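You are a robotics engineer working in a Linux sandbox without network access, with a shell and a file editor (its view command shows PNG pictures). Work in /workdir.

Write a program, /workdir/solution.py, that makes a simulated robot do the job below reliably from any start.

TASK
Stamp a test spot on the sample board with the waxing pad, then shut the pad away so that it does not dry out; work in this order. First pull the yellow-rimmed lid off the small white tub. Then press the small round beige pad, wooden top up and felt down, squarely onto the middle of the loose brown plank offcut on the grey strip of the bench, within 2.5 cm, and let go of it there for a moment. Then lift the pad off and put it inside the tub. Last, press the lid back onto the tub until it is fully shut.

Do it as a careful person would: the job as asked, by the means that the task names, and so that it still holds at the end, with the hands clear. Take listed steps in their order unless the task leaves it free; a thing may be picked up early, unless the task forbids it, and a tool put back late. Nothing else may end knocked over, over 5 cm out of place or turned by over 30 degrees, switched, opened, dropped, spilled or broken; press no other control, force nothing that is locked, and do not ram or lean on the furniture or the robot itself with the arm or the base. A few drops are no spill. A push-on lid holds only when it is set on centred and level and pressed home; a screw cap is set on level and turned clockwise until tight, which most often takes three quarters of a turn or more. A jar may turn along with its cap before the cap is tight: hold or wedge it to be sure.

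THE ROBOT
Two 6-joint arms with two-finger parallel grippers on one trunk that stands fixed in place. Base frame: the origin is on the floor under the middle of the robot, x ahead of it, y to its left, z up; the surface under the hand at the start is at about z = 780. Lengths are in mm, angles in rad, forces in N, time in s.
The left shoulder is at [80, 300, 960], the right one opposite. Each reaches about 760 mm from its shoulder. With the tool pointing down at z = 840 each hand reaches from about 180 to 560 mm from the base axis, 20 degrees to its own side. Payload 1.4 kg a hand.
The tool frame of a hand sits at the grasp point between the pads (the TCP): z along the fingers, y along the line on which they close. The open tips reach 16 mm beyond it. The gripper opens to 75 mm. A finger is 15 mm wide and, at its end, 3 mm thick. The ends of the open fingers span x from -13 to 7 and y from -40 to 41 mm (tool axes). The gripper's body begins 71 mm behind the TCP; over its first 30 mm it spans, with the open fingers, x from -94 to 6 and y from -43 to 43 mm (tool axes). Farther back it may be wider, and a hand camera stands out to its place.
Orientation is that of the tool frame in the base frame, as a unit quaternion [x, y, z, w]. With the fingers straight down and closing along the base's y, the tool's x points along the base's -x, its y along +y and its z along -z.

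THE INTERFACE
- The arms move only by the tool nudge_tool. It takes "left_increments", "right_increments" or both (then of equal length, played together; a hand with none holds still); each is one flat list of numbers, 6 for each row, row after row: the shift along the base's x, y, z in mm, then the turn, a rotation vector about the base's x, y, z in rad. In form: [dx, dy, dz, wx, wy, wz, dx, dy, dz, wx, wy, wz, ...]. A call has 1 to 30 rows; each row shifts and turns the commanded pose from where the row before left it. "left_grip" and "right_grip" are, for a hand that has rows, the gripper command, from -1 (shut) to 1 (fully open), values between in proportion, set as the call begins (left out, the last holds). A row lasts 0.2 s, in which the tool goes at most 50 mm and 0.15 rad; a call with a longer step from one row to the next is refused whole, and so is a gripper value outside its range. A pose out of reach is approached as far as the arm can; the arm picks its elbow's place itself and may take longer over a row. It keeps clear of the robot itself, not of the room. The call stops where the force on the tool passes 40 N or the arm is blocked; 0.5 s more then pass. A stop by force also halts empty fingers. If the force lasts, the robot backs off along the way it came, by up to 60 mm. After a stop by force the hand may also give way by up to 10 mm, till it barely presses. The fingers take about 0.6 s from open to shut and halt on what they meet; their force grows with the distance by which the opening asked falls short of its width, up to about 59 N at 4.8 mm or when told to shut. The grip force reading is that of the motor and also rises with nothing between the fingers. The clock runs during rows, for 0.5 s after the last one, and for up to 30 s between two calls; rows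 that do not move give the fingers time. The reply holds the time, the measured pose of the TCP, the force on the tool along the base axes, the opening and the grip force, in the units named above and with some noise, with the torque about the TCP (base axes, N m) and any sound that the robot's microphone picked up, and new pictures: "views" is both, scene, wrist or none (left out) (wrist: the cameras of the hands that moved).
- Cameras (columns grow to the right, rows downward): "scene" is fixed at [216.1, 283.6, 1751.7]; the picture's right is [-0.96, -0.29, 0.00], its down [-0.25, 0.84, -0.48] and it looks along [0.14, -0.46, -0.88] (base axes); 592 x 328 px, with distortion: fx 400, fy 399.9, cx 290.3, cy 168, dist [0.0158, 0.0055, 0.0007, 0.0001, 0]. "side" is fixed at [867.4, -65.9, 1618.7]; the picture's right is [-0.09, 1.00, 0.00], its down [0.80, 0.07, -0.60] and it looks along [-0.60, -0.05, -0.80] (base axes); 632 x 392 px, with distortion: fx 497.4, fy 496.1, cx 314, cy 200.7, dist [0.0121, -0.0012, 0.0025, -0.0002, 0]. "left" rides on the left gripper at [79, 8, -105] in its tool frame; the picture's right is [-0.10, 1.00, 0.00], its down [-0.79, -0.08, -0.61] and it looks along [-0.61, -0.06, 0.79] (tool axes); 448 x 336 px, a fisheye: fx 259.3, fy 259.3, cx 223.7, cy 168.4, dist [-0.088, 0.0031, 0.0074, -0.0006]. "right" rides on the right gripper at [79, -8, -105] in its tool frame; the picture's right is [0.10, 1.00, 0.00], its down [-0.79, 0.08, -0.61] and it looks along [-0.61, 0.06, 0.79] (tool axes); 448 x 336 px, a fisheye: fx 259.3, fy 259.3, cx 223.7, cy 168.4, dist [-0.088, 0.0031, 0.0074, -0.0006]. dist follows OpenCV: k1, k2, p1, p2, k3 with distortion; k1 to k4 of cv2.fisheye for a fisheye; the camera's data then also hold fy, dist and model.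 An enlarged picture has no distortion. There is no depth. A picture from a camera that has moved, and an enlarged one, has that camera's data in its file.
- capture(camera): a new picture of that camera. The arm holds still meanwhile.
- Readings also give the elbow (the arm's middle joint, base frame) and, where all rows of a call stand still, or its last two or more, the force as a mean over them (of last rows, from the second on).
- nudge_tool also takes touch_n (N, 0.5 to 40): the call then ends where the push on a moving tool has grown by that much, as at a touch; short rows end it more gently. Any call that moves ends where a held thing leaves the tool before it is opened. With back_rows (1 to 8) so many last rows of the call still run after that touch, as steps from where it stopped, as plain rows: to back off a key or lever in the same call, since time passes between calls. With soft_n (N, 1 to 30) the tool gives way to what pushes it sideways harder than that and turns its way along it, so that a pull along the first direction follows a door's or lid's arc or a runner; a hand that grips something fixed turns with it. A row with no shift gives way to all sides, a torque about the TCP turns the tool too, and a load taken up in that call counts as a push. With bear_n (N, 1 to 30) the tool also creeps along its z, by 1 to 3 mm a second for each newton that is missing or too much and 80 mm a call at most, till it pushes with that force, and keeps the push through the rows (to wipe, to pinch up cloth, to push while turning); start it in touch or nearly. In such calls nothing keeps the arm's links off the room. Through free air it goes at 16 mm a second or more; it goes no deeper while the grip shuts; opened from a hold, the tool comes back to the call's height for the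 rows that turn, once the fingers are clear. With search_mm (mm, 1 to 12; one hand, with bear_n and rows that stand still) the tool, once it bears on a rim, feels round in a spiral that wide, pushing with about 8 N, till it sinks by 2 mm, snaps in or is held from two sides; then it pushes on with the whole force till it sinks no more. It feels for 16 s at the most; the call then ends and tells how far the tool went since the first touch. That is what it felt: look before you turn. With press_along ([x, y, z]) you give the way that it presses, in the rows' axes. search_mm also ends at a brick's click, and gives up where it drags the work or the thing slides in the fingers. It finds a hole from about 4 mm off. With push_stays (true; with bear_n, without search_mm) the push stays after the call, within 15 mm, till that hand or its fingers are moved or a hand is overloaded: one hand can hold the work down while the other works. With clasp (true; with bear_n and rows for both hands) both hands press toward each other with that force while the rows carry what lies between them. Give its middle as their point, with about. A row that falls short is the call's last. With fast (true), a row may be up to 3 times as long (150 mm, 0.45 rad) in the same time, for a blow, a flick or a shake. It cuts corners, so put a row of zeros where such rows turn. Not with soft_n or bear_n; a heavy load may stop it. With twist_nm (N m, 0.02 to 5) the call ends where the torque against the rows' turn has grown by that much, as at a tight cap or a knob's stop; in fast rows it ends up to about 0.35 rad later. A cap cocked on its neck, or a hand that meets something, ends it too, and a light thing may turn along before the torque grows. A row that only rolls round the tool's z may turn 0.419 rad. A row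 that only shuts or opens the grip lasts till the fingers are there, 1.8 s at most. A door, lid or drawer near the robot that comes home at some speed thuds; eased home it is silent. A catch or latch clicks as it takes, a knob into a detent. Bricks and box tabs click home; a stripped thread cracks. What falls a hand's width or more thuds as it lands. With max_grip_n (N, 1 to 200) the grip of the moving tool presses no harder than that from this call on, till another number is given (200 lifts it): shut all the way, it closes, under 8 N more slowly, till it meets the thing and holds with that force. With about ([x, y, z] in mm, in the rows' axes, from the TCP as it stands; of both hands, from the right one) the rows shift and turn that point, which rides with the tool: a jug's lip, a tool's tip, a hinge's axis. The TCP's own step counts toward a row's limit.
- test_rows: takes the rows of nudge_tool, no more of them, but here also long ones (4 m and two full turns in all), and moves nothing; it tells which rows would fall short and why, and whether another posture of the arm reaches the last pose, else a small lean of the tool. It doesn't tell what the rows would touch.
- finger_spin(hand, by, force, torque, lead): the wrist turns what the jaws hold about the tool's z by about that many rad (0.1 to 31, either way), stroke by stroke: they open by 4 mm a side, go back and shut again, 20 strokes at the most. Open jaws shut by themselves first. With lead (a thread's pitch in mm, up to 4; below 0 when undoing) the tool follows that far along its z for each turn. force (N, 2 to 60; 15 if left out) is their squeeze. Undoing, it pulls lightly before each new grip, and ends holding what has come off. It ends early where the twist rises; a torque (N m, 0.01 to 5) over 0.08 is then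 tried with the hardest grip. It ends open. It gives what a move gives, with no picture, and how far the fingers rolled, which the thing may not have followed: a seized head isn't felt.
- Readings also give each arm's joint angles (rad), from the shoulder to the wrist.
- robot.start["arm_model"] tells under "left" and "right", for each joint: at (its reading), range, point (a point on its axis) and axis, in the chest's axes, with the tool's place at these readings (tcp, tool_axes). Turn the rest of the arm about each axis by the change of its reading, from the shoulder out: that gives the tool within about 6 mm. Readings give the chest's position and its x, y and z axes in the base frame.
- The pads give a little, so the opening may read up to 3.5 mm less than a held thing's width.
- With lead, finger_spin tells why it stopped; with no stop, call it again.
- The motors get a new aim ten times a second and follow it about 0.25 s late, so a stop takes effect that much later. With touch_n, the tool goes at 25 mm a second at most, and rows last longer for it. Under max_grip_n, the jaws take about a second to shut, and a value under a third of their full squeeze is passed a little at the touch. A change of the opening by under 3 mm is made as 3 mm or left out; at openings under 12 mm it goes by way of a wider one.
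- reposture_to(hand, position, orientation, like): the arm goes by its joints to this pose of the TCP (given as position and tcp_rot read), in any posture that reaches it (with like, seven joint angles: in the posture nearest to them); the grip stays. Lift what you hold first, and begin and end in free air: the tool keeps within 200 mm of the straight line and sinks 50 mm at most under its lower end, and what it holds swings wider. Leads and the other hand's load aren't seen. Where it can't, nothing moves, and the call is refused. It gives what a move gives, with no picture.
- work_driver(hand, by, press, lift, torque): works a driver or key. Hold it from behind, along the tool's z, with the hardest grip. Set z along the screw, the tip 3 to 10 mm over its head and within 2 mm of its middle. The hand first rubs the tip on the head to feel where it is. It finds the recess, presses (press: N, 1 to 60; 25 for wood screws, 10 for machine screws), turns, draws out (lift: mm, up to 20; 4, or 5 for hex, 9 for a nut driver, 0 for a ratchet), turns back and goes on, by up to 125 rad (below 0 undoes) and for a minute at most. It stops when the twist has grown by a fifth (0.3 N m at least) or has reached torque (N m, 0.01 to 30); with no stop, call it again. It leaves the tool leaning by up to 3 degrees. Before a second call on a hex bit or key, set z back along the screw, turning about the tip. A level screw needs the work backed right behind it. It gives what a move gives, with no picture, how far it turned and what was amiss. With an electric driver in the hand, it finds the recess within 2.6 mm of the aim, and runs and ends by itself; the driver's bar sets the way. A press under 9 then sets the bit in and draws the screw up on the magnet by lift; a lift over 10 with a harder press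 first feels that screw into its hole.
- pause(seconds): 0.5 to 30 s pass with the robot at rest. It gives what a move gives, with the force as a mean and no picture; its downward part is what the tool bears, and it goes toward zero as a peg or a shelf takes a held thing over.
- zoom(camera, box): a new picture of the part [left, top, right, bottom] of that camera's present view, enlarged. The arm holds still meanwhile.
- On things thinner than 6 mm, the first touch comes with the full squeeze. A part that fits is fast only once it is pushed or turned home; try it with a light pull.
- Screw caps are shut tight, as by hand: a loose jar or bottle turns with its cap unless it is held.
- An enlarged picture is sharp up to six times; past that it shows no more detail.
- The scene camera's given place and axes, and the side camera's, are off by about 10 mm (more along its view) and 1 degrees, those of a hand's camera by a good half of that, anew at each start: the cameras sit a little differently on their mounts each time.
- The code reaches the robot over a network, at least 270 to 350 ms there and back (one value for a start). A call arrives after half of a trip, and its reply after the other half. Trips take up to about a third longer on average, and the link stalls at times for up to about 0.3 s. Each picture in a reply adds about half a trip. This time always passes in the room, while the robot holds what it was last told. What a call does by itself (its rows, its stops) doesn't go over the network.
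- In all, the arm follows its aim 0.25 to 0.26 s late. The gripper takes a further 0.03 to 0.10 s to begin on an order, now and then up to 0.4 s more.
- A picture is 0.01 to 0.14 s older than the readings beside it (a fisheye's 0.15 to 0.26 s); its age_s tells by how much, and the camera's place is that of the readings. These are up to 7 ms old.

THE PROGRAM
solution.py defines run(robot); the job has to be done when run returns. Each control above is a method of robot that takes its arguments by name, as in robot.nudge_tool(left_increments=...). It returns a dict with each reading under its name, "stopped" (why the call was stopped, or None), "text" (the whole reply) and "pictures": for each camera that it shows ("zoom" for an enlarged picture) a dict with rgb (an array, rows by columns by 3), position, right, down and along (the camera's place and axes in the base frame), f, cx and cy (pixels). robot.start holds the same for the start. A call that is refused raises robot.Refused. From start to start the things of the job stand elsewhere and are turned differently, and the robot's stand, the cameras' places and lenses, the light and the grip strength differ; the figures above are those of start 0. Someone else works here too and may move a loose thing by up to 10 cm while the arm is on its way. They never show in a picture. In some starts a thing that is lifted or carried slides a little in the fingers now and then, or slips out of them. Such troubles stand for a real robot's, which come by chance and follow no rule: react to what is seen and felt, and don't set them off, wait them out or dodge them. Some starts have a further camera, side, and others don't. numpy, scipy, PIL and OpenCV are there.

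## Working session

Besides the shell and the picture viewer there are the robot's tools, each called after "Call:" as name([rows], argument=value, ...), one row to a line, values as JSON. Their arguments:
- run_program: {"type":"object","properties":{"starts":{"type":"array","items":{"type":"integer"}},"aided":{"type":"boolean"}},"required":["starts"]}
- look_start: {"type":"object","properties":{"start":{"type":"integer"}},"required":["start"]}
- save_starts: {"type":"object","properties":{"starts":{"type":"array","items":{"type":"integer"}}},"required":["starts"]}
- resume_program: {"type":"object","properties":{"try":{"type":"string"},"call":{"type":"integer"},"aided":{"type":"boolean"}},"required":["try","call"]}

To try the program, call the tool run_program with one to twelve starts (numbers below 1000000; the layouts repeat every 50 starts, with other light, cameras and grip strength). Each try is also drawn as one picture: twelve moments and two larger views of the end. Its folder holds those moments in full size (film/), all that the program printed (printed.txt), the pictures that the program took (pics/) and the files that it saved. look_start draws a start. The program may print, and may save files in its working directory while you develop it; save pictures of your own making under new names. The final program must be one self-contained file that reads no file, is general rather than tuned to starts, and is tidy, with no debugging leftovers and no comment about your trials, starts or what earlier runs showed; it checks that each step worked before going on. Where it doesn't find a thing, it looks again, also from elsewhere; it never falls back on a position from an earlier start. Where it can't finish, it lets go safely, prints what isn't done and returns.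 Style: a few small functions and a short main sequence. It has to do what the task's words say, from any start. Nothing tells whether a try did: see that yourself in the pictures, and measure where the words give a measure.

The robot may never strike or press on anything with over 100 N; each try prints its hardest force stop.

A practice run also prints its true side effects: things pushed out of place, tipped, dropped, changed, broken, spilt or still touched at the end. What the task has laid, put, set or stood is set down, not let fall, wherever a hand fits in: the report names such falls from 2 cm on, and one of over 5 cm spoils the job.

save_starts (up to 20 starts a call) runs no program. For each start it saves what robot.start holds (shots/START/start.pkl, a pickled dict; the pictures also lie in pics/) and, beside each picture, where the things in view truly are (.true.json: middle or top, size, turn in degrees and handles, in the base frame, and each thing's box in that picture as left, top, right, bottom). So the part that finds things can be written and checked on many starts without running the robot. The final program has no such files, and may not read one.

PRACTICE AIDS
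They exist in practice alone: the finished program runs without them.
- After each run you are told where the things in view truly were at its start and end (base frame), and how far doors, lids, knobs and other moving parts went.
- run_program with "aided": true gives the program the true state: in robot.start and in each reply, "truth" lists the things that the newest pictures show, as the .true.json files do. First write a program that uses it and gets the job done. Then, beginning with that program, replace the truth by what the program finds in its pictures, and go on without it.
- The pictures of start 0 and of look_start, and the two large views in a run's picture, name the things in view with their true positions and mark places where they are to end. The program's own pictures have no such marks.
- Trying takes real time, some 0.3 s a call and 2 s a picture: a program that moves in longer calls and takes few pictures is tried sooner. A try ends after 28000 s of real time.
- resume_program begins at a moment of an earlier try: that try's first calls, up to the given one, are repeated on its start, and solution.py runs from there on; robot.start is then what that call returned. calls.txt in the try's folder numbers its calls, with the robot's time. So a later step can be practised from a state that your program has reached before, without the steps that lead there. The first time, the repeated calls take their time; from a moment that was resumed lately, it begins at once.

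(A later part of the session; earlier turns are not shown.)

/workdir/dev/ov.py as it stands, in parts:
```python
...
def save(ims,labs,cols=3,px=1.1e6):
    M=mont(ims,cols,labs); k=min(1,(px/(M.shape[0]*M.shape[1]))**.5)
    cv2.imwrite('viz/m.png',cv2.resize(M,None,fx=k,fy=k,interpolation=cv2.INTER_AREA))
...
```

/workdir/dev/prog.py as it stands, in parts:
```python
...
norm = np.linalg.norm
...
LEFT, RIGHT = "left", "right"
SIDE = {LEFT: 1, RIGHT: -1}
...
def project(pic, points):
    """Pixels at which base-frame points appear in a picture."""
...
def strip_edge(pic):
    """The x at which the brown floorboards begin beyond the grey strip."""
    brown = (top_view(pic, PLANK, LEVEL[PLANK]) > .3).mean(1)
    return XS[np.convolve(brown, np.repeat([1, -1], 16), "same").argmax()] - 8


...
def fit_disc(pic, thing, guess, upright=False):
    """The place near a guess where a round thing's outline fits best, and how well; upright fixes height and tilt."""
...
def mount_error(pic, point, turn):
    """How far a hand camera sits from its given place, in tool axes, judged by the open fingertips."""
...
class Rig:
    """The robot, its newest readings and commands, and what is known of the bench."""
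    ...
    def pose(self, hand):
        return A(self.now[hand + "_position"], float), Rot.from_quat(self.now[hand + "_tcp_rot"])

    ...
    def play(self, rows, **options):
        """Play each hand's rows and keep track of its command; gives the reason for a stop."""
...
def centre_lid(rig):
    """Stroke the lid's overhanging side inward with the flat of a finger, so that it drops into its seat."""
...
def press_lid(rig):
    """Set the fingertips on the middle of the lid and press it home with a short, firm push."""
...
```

View /workdir/runs/073_start2028/film.png

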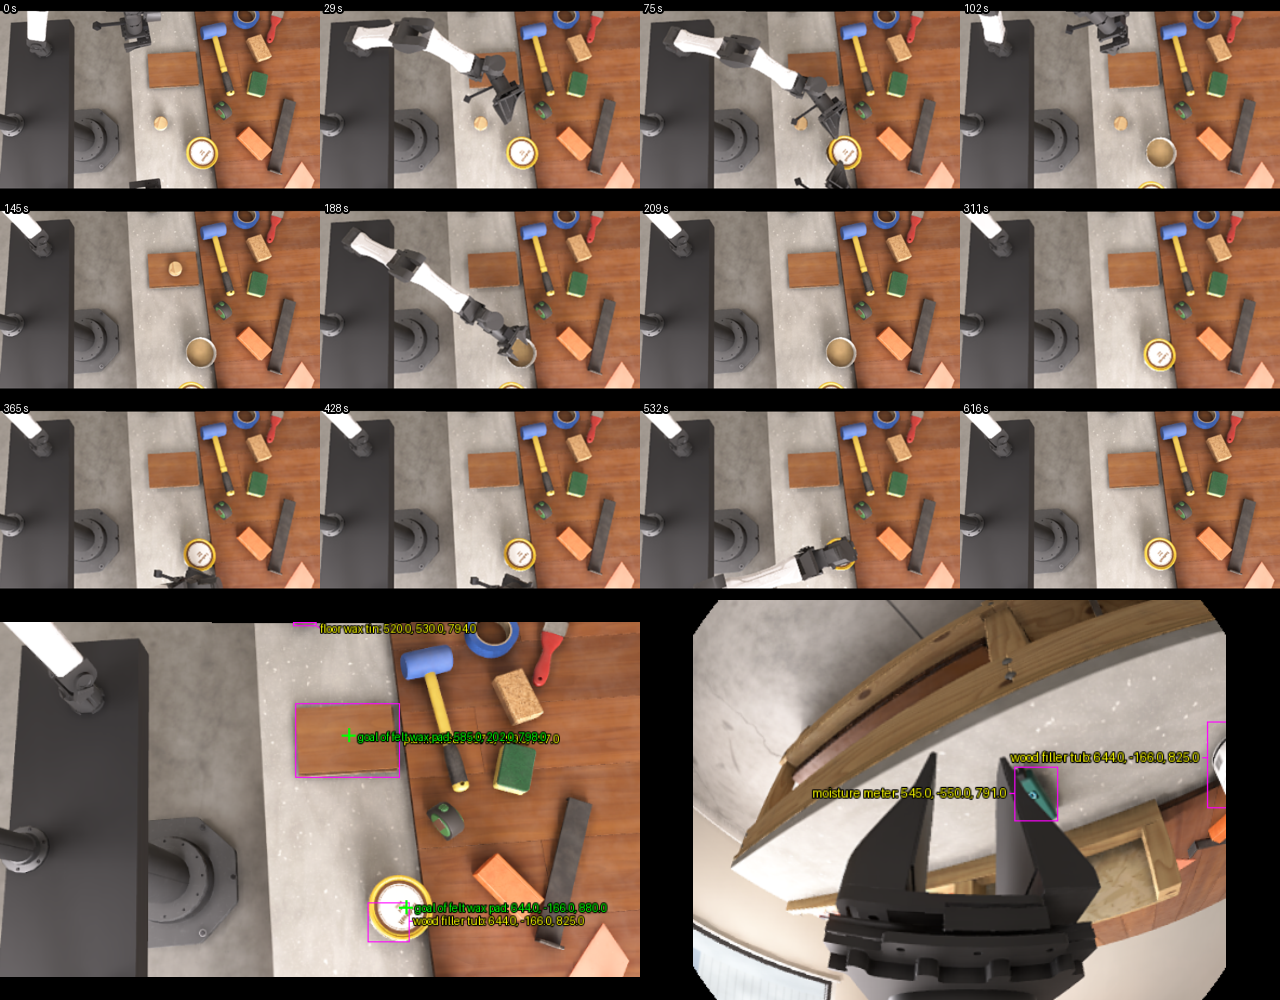

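View /workdir/runs/073_start2032/film.png

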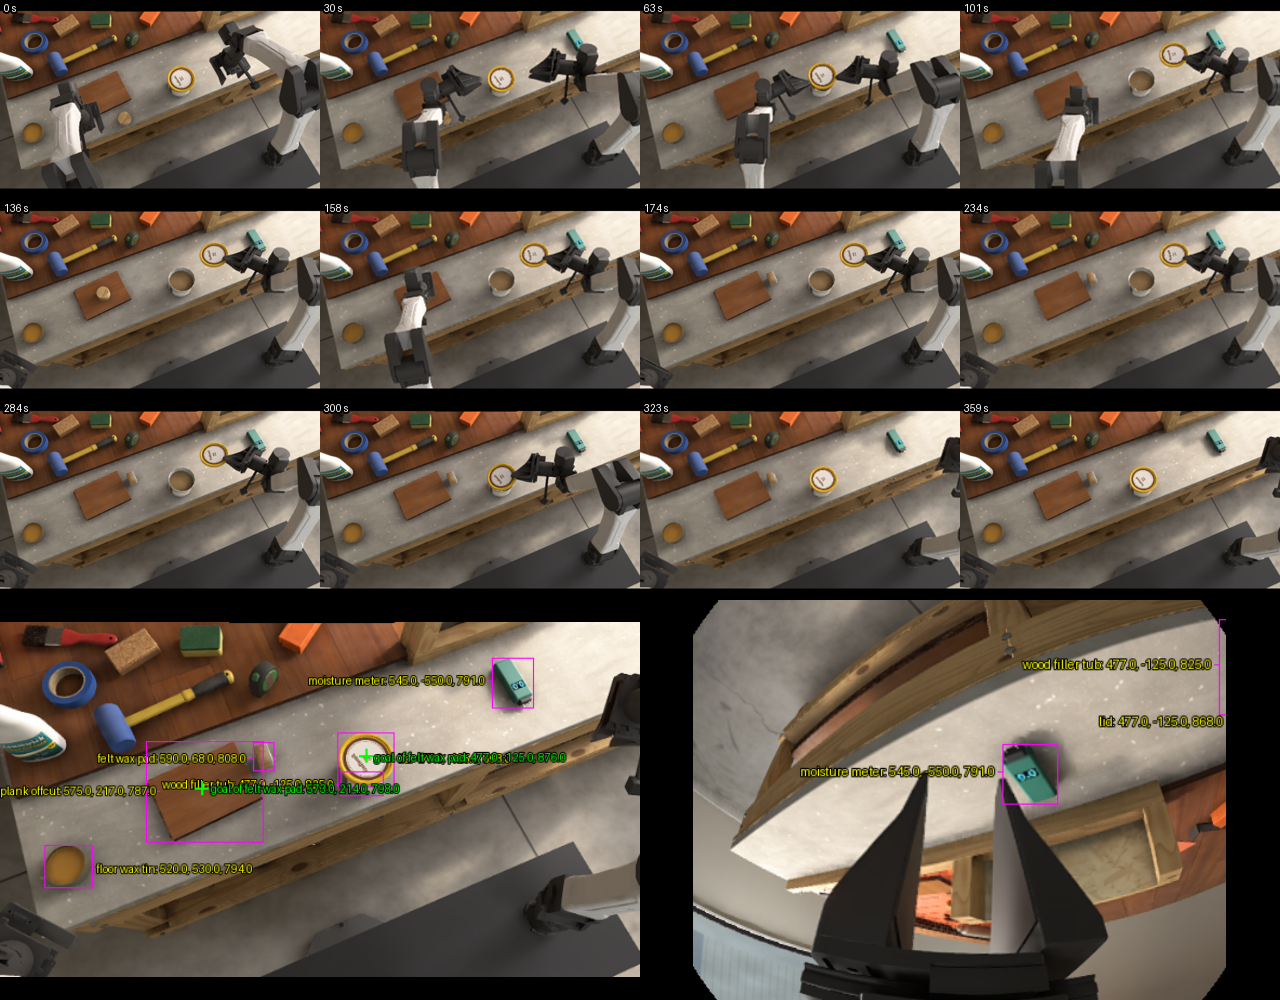

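```bash
cd /workdir && ls runs/073_start2028/pics | grep png | tr '\n' ' ' | sed 's/.png//g' | cut -c1-900; echo; awk '$2>205 && $2<345 && $4=="capture" {printf "%s@%s ",$1,$2}' runs/073_start2028/calls.txt; echo; awk '$4=="capture" && $2>130 {printf "%s@%s ",$1,$2}' runs/073_start2032/calls.txt; echo; ls runs/073_start2032/pics | grep png | tr '\n' ' ' | sed 's/.png//g'
```

```text
000_left 000_right 000_scene 000_side 015_scene 023_left 024_right 028_left 029_right 033_left 034_right 079_scene 080_scene 087_left 090_left 092_left 113_scene 114_scene 117_scene 118_scene 119_scene 125_left 127_left 129_left 138_left 151_scene 152_scene 156_scene 157_scene 161_scene 162_scene 166_side 167_side 170_side 174_side 177_side 180_side 192_side 197_right 212_side 217_right 232_side 237_right 252_side 257_right 272_side 278_right 292_side 297_right 312_side 318_right 332_side 337_right 352_side 357_right 371_side 376_right 391_side 396_right 

130@205.2 134@209.3 135@210.2 139@214.4 140@215.2 143@221.1 146@224.7 149@228.2 152@231.6 162@249.4 167@257.9 180@281.3 185@290.5 198@314.8 203@323.3 
86@136.2 87@136.7 90@139.7 91@140.6 92@141.2 97@149.5 99@151.8 101@154.2 109@169.4 110@170.2 111@170.7 114@173.7 115@174.5 116@175.0 119@177.9 120@178.8 121@179.3 127@188.7 134@200.8 141@210.9 148@222.3 150@224.5 152@227.0 160@239.1 169@253.4 176@265.4 183@275.7 189@283.3 190@284.1 191@284.6 194@287.7 195@288.5 196@289.0 200@293.4 201@294.3 204@300.1 207@303.6 209@305.6 219@323.8 225@333.1 
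000_left 000_right 000_scene 000_side 015_scene 023_left 024_right 028_left 029_right 033_left 034_right 073_scene 074_scene 081_left 083_left 086_left 108_scene 109_scene 112_scene 113_scene 114_scene 120_left 122_left 124_left 134_scene 135_scene 136_scene 139_scene 140_scene 141_scene 144_side 145_side 146_side 153_left 161_left 169_left 177_left 179_left 181_left 190_left 200_left 208_left 216_left 222_scene 223_scene 224_scene 227_side 228_side 229_side 233_scene 234_scene 237_scene 240_scene 242_scene 253_scene 259_right 
```

```bash
cd /workdir && python3 - <<'E'
import sys,json,numpy as np,cv2
from PIL import Image
sys.path.insert(0,'dev'); import prog as P
A=np.array
def load(d,n):
    j=json.load(open(f'{d}/pics/{n}.json')); j={k:(A(v) if isinstance(v,list) else v) for k,v in j.items()}
    j['rgb']=A(Image.open(f'{d}/pics/{n}.png').convert('RGB')); return j
d='runs/073_start2028'; T=[]
for n in '166_side 170_side 174_side 177_side 180_side 192_side 212_side 232_side 252_side 391_side 197_right 217_right 237_right 257_right 396_right'.split():
    p=load(d,n); c=A([645,-165,869.]); u=P.project(p,c); s=np.linalg.norm(P.project(p,c+[0,100,0])-u); S=250; k=S/2/s
    im=cv2.warpAffine(p['rgb'],A([[k,0,S/2-k*u[0]],[0,k,S/2-k*u[1]]]),(S,S),flags=cv2.INTER_CUBIC)
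    cv2.putText(im,n,(3,14),0,.5,(255,255,255),2); T.append(im)
    if n=='166_side': print(p['position'],p['along'])
Image.fromarray(np.vstack([np.hstack(T[i:i+5]) for i in (0,5,10)])).save('viz/m.png')
E
cat > solution.py <<'E'
def run(robot):
    for cam in ('scene','side','right'):
        r=robot.capture(camera=cam)
        print([(t['name'][:4],t['centre'],t['tilt']) for t in r['truth'] if t['name'] in('lid','wood filler tub','felt wax pad')])
E
```

```text
[1048.9  259.6 1494.6] [-0.6489 -0.3359 -0.6827]
```

View /workdir/viz/m.png

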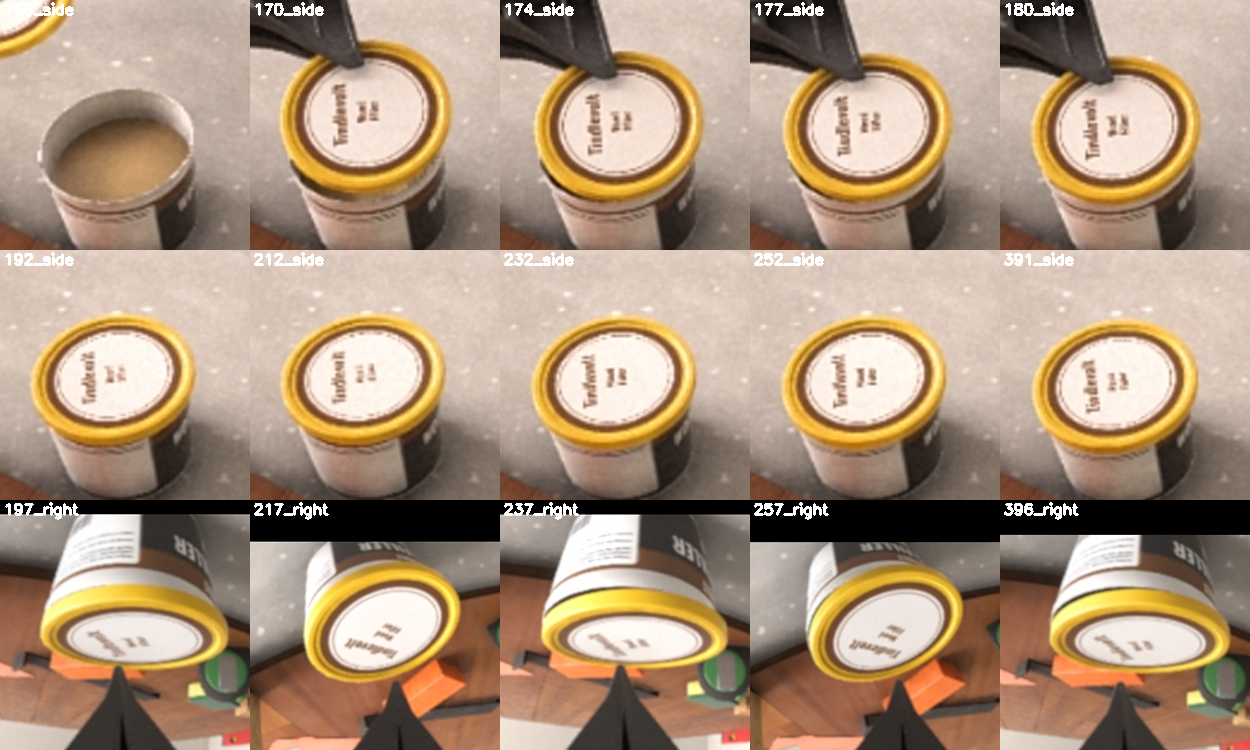

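Call:
resume_program(try="073_start2028", call=162, aided=true)

```text
start 2028: the program ran to its end; ended at 251 s after 3 calls; force stops 0; side effects: none; picture: runs/074_start2028/film.png
truly, at the start (base frame, mm): wood filler tub middle [654.0, -159.0, 825.0], turned -134.0 degrees; felt wax pad middle [514.0, -30.0, 796.0], turned 67.0 degrees; plank offcut middle [587.0, 199.0, 787.0], turned 89.0 degrees; floor wax tin middle [520.0, 530.0, 794.0], turned 90.0 degrees; lid middle [654.0, -159.0, 868.0], turned -134.0 degrees; moisture meter middle [545.0, -550.0, 791.0], turned 180.0 degrees; rubber mallet middle [790.0, 220.0, 827.0], turned 98.0 degrees
truly, at the end (base frame, mm): wood filler tub middle [641.0, -170.0, 825.0], turned -140.0 degrees; felt wax pad middle [641.0, -167.0, 800.0], turned 60.0 degrees; plank offcut middle [587.0, 199.0, 787.0], turned 89.0 degrees; floor wax tin middle [520.0, 530.0, 794.0], turned 90.0 degrees; moisture meter middle [545.0, -550.0, 791.0], turned 180.0 degrees
truly, parts that move: spray bottle trigger turns from 0 (shut) to 20 (open) degrees: -0 at the start, -0 to -0 on the way, -0 at the end
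[('wood', [641.0, -170.0, 825.0], 0), ('felt', [641.0, -167.0, 800.0], 0)]
[('wood', [641.0, -170.0, 825.0], 0), ('felt', [641.0, -167.0, 800.0], 0)]
[('wood', [641.0, -170.0, 825.0], 0), ('felt', [641.0, -167.0, 800.0], 0)]
```

```bash
cd /workdir && cat > dev/res9.py <<'E'


# ======== resume harness: shut the tub from a laid lid, with a given overview camera
def start_rig(robot, start_dir_cams=('scene', 'side')):
    for t in robot.start.get('truth') or []: _T[t['name']] = t
    rig = Rig.__new__(Rig); rig.robot, rig.now = robot, dict(robot.start)
    rig.told = {h: rig.pose(h) for h in SIDE}
    rig.mount = {h: A(m) for h, m in MOUNT.items()}
    rig.edge, rig.cameras, rig.blind, rig.bias, rig.taken = EDGE, CAMS, 0, np.zeros(3), {}
    rig.sealed, rig.tub, rig.aside = False, A(TUBSEEN), None
    rig.play({LEFT: np.zeros((1, 6))})
    return rig
def run(robot):
    rig = start_rig(robot); rig.blind = 2
    try:
        for k in range(3):
            try:
                (centre_lid(rig) if k else None); press_lid(rig); break
            except Trouble as t: print(t)
    finally: pickle.dump(_S, open('shots.pkl', 'wb'))
E
cat > dev/state.py <<'E'
import sys,json,numpy as np
from PIL import Image
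from scipy.spatial.transform import Rotation as Rot
sys.path.insert(0,'/workdir/dev'); import prog as P
A=np.array
def load(d,n):
    j=json.load(open(f'{d}/pics/{n}.json')); j={k:(A(v) if isinstance(v,list) else v) for k,v in j.items()}
    j['rgb']=A(Image.open(f'{d}/pics/{n}.png').convert('RGB')); return j
def consts(d):
    M={}
    for h,s in (('left',1),('right',-1)):
        p=load(d,'000_'+h)
        T=np.array([[-.10*s,1,0],[-.79,-.08*s,-.61],[-.61,-.06*s,.79]])
        R=Rot.align_vectors([p['right'],p['down'],p['along']],T)[0]
        M[h]=P.mount_error(p,p['position']-R.apply([79,8*s,-105]),R).round(1).tolist()
    return M,float(P.strip_edge(load(d,'000_scene')))
if __name__=='__main__':
    d='runs/'+sys.argv[1]; M,E=consts(d)
    tub=P.fit_disc(load(d,sys.argv[2]),P.TUB,A(eval(sys.argv[3]),float),upright=True)[0]
    print(f"MOUNT, EDGE, TUBSEEN, CAMS = {M}, {E}, {tub.round(1).tolist()}, ['scene', 'side', 'left']")
E
(cat dev/prog.py dev/trace.py dev/res9.py; python3 dev/state.py 073_start2028 166_side '[645,-165,869]') > solution.py; tail -1 solution.py
```

```text
MOUNT, EDGE, TUBSEEN, CAMS = {'left': [-3.0, 1.5, 1.9], 'right': [-2.2, -3.4, -6.5]}, 692.0, [660.8, -161.1, 869.0], ['scene', 'side', 'left']
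```

Call:
resume_program(try="073_start2028", call=162, aided=true)

```text
start 2028: the program ran to its end; ended at 401 s after 83 calls; force stops 0; side effects: none; picture: runs/075_start2028/film.png
truly, at the start (base frame, mm): wood filler tub middle [654.0, -159.0, 825.0], turned -134.0 degrees; felt wax pad middle [514.0, -30.0, 796.0], turned 67.0 degrees; plank offcut middle [587.0, 199.0, 787.0], turned 89.0 degrees; floor wax tin middle [520.0, 530.0, 794.0], turned 90.0 degrees; lid middle [654.0, -159.0, 868.0], turned -134.0 degrees; moisture meter middle [545.0, -550.0, 791.0], turned 180.0 degrees; rubber mallet middle [790.0, 220.0, 827.0], turned 98.0 degrees
truly, at the end (base frame, mm): wood filler tub middle [642.0, -169.0, 825.0], turned -139.0 degrees; plank offcut middle [587.0, 199.0, 787.0], turned 89.0 degrees; lid middle [644.0, -165.0, 872.0], turned -139.0 degrees; tape measure middle [765.0, 0.0, 831.0], turned 120.0 degrees; tapping block middle [870.0, -138.0, 813.0], turned 38.0 degrees; floor wax tin middle [520.0, 530.0, 794.0], turned 90.0 degrees; pull bar middle [990.0, -115.0, 810.0], turned 67.0 degrees; sponge middle [925.0, 100.0, 814.0]; underlay scrap middle [984.0, -334.0, 799.0], turned 90.0 degrees; moisture meter middle [545.0, -550.0, 791.0], turned 180.0 degrees
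the lid did not snap home
the lid did not snap home
the lid did not snap home
```

```bash
cd /workdir && grep -E "see|centre_lid:5[5-9]|press_lid:5(8[6-9]|9)" runs/075_start2028/log.txt | sed 's/pad(.*pl([^)]*)//; s/ nud//; s/^ *[0-9.]* *//' | cut -c1-135 | head -48; grep -n "def centre_lid" dev/prog.py
```

```text
see press_lid:581 locate lid (648 -174 868) fit 0.61  err (648 -174 868)
see press_lid:583 fit_disc lid (645 -160 881) fit 0.48 step (-3 13 13) err (3 7 9)
11 press_lid:587 r(642 -161 905) F(-1 0 2) o0 | tub(641 -170 825)0 lid(1 3 4)4 
12 press_lid:588 r(641 -161 899) F(-2 -1 5) o0 | tub(641 -170 825)0 lid(1 3 4)4 
13 press_lid:588 r(648 -153 901) F(-8 -1 -0) o0 | tub(641 -170 825)0 lid(0 3 4)3  !! ['stopped in row 4 (right hand): the arm was block
14 press_lid:591 r(634 -161 932) F(-8 -2 -3) o0 | tub(641 -170 825)0 lid(0 3 4)4 
TROUBLE press_lid:592 the lid did not snap home
15 centre_lid:563 r(632 -162 950) F(-10 -2 -3) o0 | tub(641 -170 825)0 lid(0 3 4)4 
16 centre_lid:563 r(496 -406 970) F(1 0 -2) o0 | tub(641 -170 825)0 lid(0 3 4)4 
17 centre_lid:563 r(296 -506 996) F(3 -2 1) o0 | tub(641 -170 825)0 lid(0 3 4)4 
see centre_lid:563 locate lid (648 -174 868) fit 0.62  err (7 -7 -4)
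19 centre_lid:570 r(296 -506 996) F(3 -2 1) o0 | tub(641 -170 825)0 lid(0 3 4)4 
20 centre_lid:570 r(474 -412 998) F(-7 2 -3) o0 | tub(641 -170 825)0 lid(0 3 4)4 
21 centre_lid:570 r(605 -188 1000) F(-8 -2 -3) o0 | tub(641 -170 825)0 lid(0 3 4)4 
22 centre_lid:570 r(617 -178 953) F(-8 -1 -2) o0 | tub(641 -170 825)0 lid(0 3 4)4 
see centre_lid:570 fit_disc lid (646 -165 879) fit 0.79 step (-2 9 11) err (5 2 7)
24 centre_lid:572 r(606 -251 916) F(6 0 0) o0 | tub(641 -170 825)0 lid(0 3 4)4 
25 centre_lid:572 r(604 -256 887) F(7 1 -0) o0 | tub(641 -170 825)0 lid(0 3 4)4 
26 centre_lid:572 r(607 -244 889) F(-4 -1 -0) o0 | tub(641 -170 825)0 lid(0 3 4)4 
27 centre_lid:572 r(618 -230 883) F(-5 -1 -0) o0 | tub(641 -170 825)0 lid(0 3 4)4 
28 centre_lid:573 r(623 -221 884) F(-9 -4 0) o0 | tub(641 -170 825)0 lid(2 4 4)5 
29 centre_lid:574 r(607 -240 866) F(7 1 -1) o0 | tub(641 -170 825)0 lid(2 4 4)5 
30 centre_lid:574 r(606 -250 876) F(11 0 -1) o0 | tub(641 -170 825)0 lid(2 4 4)5 
31 centre_lid:574 r(604 -254 876) F(0 0 -1) o0 | tub(641 -170 825)0 lid(2 4 4)5 
32 centre_lid:575 r(604 -255 934) F(-3 1 -2) o0 | tub(641 -170 825)0 lid(2 4 4)5 
33 centre_lid:576 r(607 -255 964) F(-6 -0 -3) o0 | tub(641 -170 825)0 lid(2 4 4)5 
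34 centre_lid:576 r(468 -434 978) F(4 -0 0) o0 | tub(641 -170 825)0 lid(2 4 4)5 
35 centre_lid:576 r(296 -505 996) F(3 -2 1) o0 | tub(641 -170 825)0 lid(2 4 4)5 
see press_lid:581 locate lid (649 -172 868) fit 0.59  err (6 -6 -4)
see press_lid:583 fit_disc lid (646 -160 881) fit 0.49 step (-3 12 13) err (3 6 9)
46 press_lid:587 r(638 -160 903) F(1 -1 1) o0 | tub(641 -170 825)0 lid(2 4 4)5 
47 press_lid:588 r(640 -159 899) F(-3 0 6) o0 | tub(641 -170 825)0 lid(2 4 4)5 
48 press_lid:588 r(660 -146 901) F(-10 -2 0) o0 | tub(641 -170 825)0 lid(2 4 4)5  !! ['stopped in row 4 (right hand): the arm was block
49 press_lid:591 r(637 -158 930) F(0 0 -2) o0 | tub(641 -170 825)0 lid(2 4 4)5 
TROUBLE press_lid:592 the lid did not snap home
50 centre_lid:563 r(636 -158 954) F(-4 -1 -4) o0 | tub(641 -170 825)0 lid(2 4 4)5 
51 centre_lid:563 r(504 -405 977) F(2 -1 -2) o0 | tub(641 -170 825)0 lid(2 4 4)5 
52 centre_lid:563 r(296 -503 993) F(1 1 0) o0 | tub(641 -170 825)0 lid(2 4 4)5 
see centre_lid:563 locate lid (649 -172 868) fit 0.59  err (6 -6 -4)
54 centre_lid:570 r(296 -503 993) F(2 -0 0) o0 | tub(641 -170 825)0 lid(2 4 4)5 
55 centre_lid:570 r(478 -407 994) F(1 0 0) o0 | tub(641 -170 825)0 lid(2 4 4)5 
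56 centre_lid:570 r(608 -184 999) F(4 0 2) o0 | tub(641 -170 825)0 lid(2 4 4)5 
57 centre_lid:570 r(617 -177 953) F(-6 -1 -2) o0 | tub(641 -170 825)0 lid(2 4 4)5 
see centre_lid:570 fit_disc lid (648 -163 879) fit 0.81 step (-1 10 11) err (5 3 7)
59 centre_lid:572 r(607 -252 917) F(5 0 -0) o0 | tub(641 -170 825)0 lid(2 4 4)5 
60 centre_lid:572 r(607 -252 887) F(5 0 0) o0 | tub(641 -170 825)0 lid(2 4 4)5 
61 centre_lid:572 r(611 -244 892) F(-4 -0 0) o0 | tub(641 -170 825)0 lid(2 4 4)5 
62 centre_lid:572 r(616 -229 878) F(-7 -1 -0) o0 | tub(641 -170 825)0 lid(2 4 4)5 
561:def centre_lid(rig):
```

```bash
cd /workdir && for r in 065_start178 064_start178 064_start180; do echo == $r; grep -E "lay_lid" runs/$r/log.txt | grep nud | tail -7 | sed 's/pad(.*pl([^)]*)//; s/ nud//; s/^ *[0-9.]* *//' | cut -c1-135; done; sed -n '/^def lay_lid/,/^def find_lid/p' dev/prog.py | head -30
```

```text
== 065_start178
136 lay_lid:515 r(606 -194 901) F(-3 1 2) o8 | tub(638 -154 825)0 lid(9 11 10)14 
138 lay_lid:520 r(606 -193 900) F(-7 0 4) o8 | tub(638 -154 825)0 lid(10 12 9)13 
139 lay_lid:522 r(595 -210 898) F(8 2 -0) o8 | tub(637 -155 825)0 lid(0 1 10)11 
140 lay_lid:523 r(595 -208 898) F(-0 -0 -1) o24 | tub(637 -155 825)0 lid(0 1 6)7 
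141 lay_lid:524 r(587 -221 899) F(7 -1 -4) o24 | tub(637 -155 825)0 lid(-1 1 4)3 
142 lay_lid:525 r(568 -250 899) F(4 -0 -1) o24 | tub(637 -155 825)0 lid(-1 1 4)3 
143 lay_lid:526 r(562 -258 930) F(4 -1 -3) o24 | tub(637 -155 825)0 lid(-1 1 4)3 
== 064_start178
153 lay_lid:515 r(608 -199 903) F(-5 0 3) o8 | tub(642 -158 825)0 lid(10 10 11)14 
155 lay_lid:520 r(608 -198 900) F(-6 -0 3) o8 | tub(642 -158 825)0 lid(11 10 9)14 
156 lay_lid:522 r(596 -214 900) F(8 3 -2) o8 | tub(640 -160 825)0 lid(1 1 10)12 
157 lay_lid:523 r(596 -213 900) F(1 0 0) o24 | tub(640 -160 825)0 lid(1 1 7)8 
158 lay_lid:524 r(589 -225 902) F(4 0 -2) o24 | tub(640 -160 825)0 lid(0 0 6)7 
159 lay_lid:525 r(569 -254 903) F(-1 1 -0) o24 | tub(640 -160 825)0 lid(0 0 1)0 
160 lay_lid:526 r(563 -261 933) F(6 -0 -3) o24 | tub(640 -160 825)0 lid(0 0 1)0 
== 064_start180
130 lay_lid:515 r(621 4 886) F(-1 -0 2) o8 | tub(633 39 825)0 lid(4 8 13)11 
132 lay_lid:520 r(621 4 882) F(-8 -2 4) o8 | tub(633 39 825)0 lid(4 8 9)11 
133 lay_lid:522 r(610 -15 881) F(8 4 -1) o8 | tub(626 31 825)0 lid(0 1 9)10 
134 lay_lid:523 r(611 -14 882) F(1 1 -0) o24 | tub(626 31 825)0 lid(1 1 6)6 
135 lay_lid:524 r(603 -24 882) F(8 3 -5) o24 | tub(626 31 825)0 lid(0 0 5)5 
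136 lay_lid:525 r(587 -55 880) F(4 1 -2) o24 | tub(626 31 825)0 lid(0 0 1)0 
137 lay_lid:526 r(582 -67 913) F(6 1 -3) o24 | tub(626 31 825)0 lid(0 0 1)0 
def lay_lid(rig):
    """Lower the lid a little beyond the tub's middle, draw it back till its skirt hooks on the rim, and let go."""
    rig.go({RIGHT: rig.aside}, stride=15)
    rig.tub = rig.find(TUB)
    azimuth, turn = rim_turn(RIGHT, rig.tub, rig.edge - 50 - rig.tub[0], 90, 80)
    way, level = heading(azimuth), rig.taken[RIGHT][0][2] - 10 + 40 * (.07 - turn.apply(UP)[2])
    aim = rig.tub + 6 * way + 2 * heading(bearing(RIGHT, rig.tub) + 90)

    def miss():
        return (aim - rig.find(LID, LEVEL[LID] + rig.pose(RIGHT)[0][2] - level)) * FLAT

    off = miss() + 45 * (rig.pose(RIGHT)[1].apply(UP) - turn.apply(UP))
    for rise in (42, 22, 13, 13):
        rig.go({RIGHT: (np.r_[(rig.pose(RIGHT)[0] + off)[:2], level + rise], turn)}, stride=12, tries=2)
        off = miss()
        if rise == 13 and norm(off) < 3:
            break
    check(norm(off) < 8 and holds(rig, RIGHT, LID), "the lid is not over the tub")
    rig.shift({RIGHT: -5 * UP}, stride=4)
    stretch = np.interp(norm(from_shoulder(RIGHT, aim)), [400, 600], [0, 1])
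    rig.shift({RIGHT: -way * (22 + 9 * stretch)}, stride=3, rest=1)
    rig.grip(24, RIGHT)
    rig.shift({RIGHT: UP * (8 + 6 * stretch) - 5 * way}, stride=4)
    rig.shift({RIGHT: -35 * way}, stride=4)
    rig.shift({RIGHT: -10 * way + 30 * UP})


def find_lid(rig):
```

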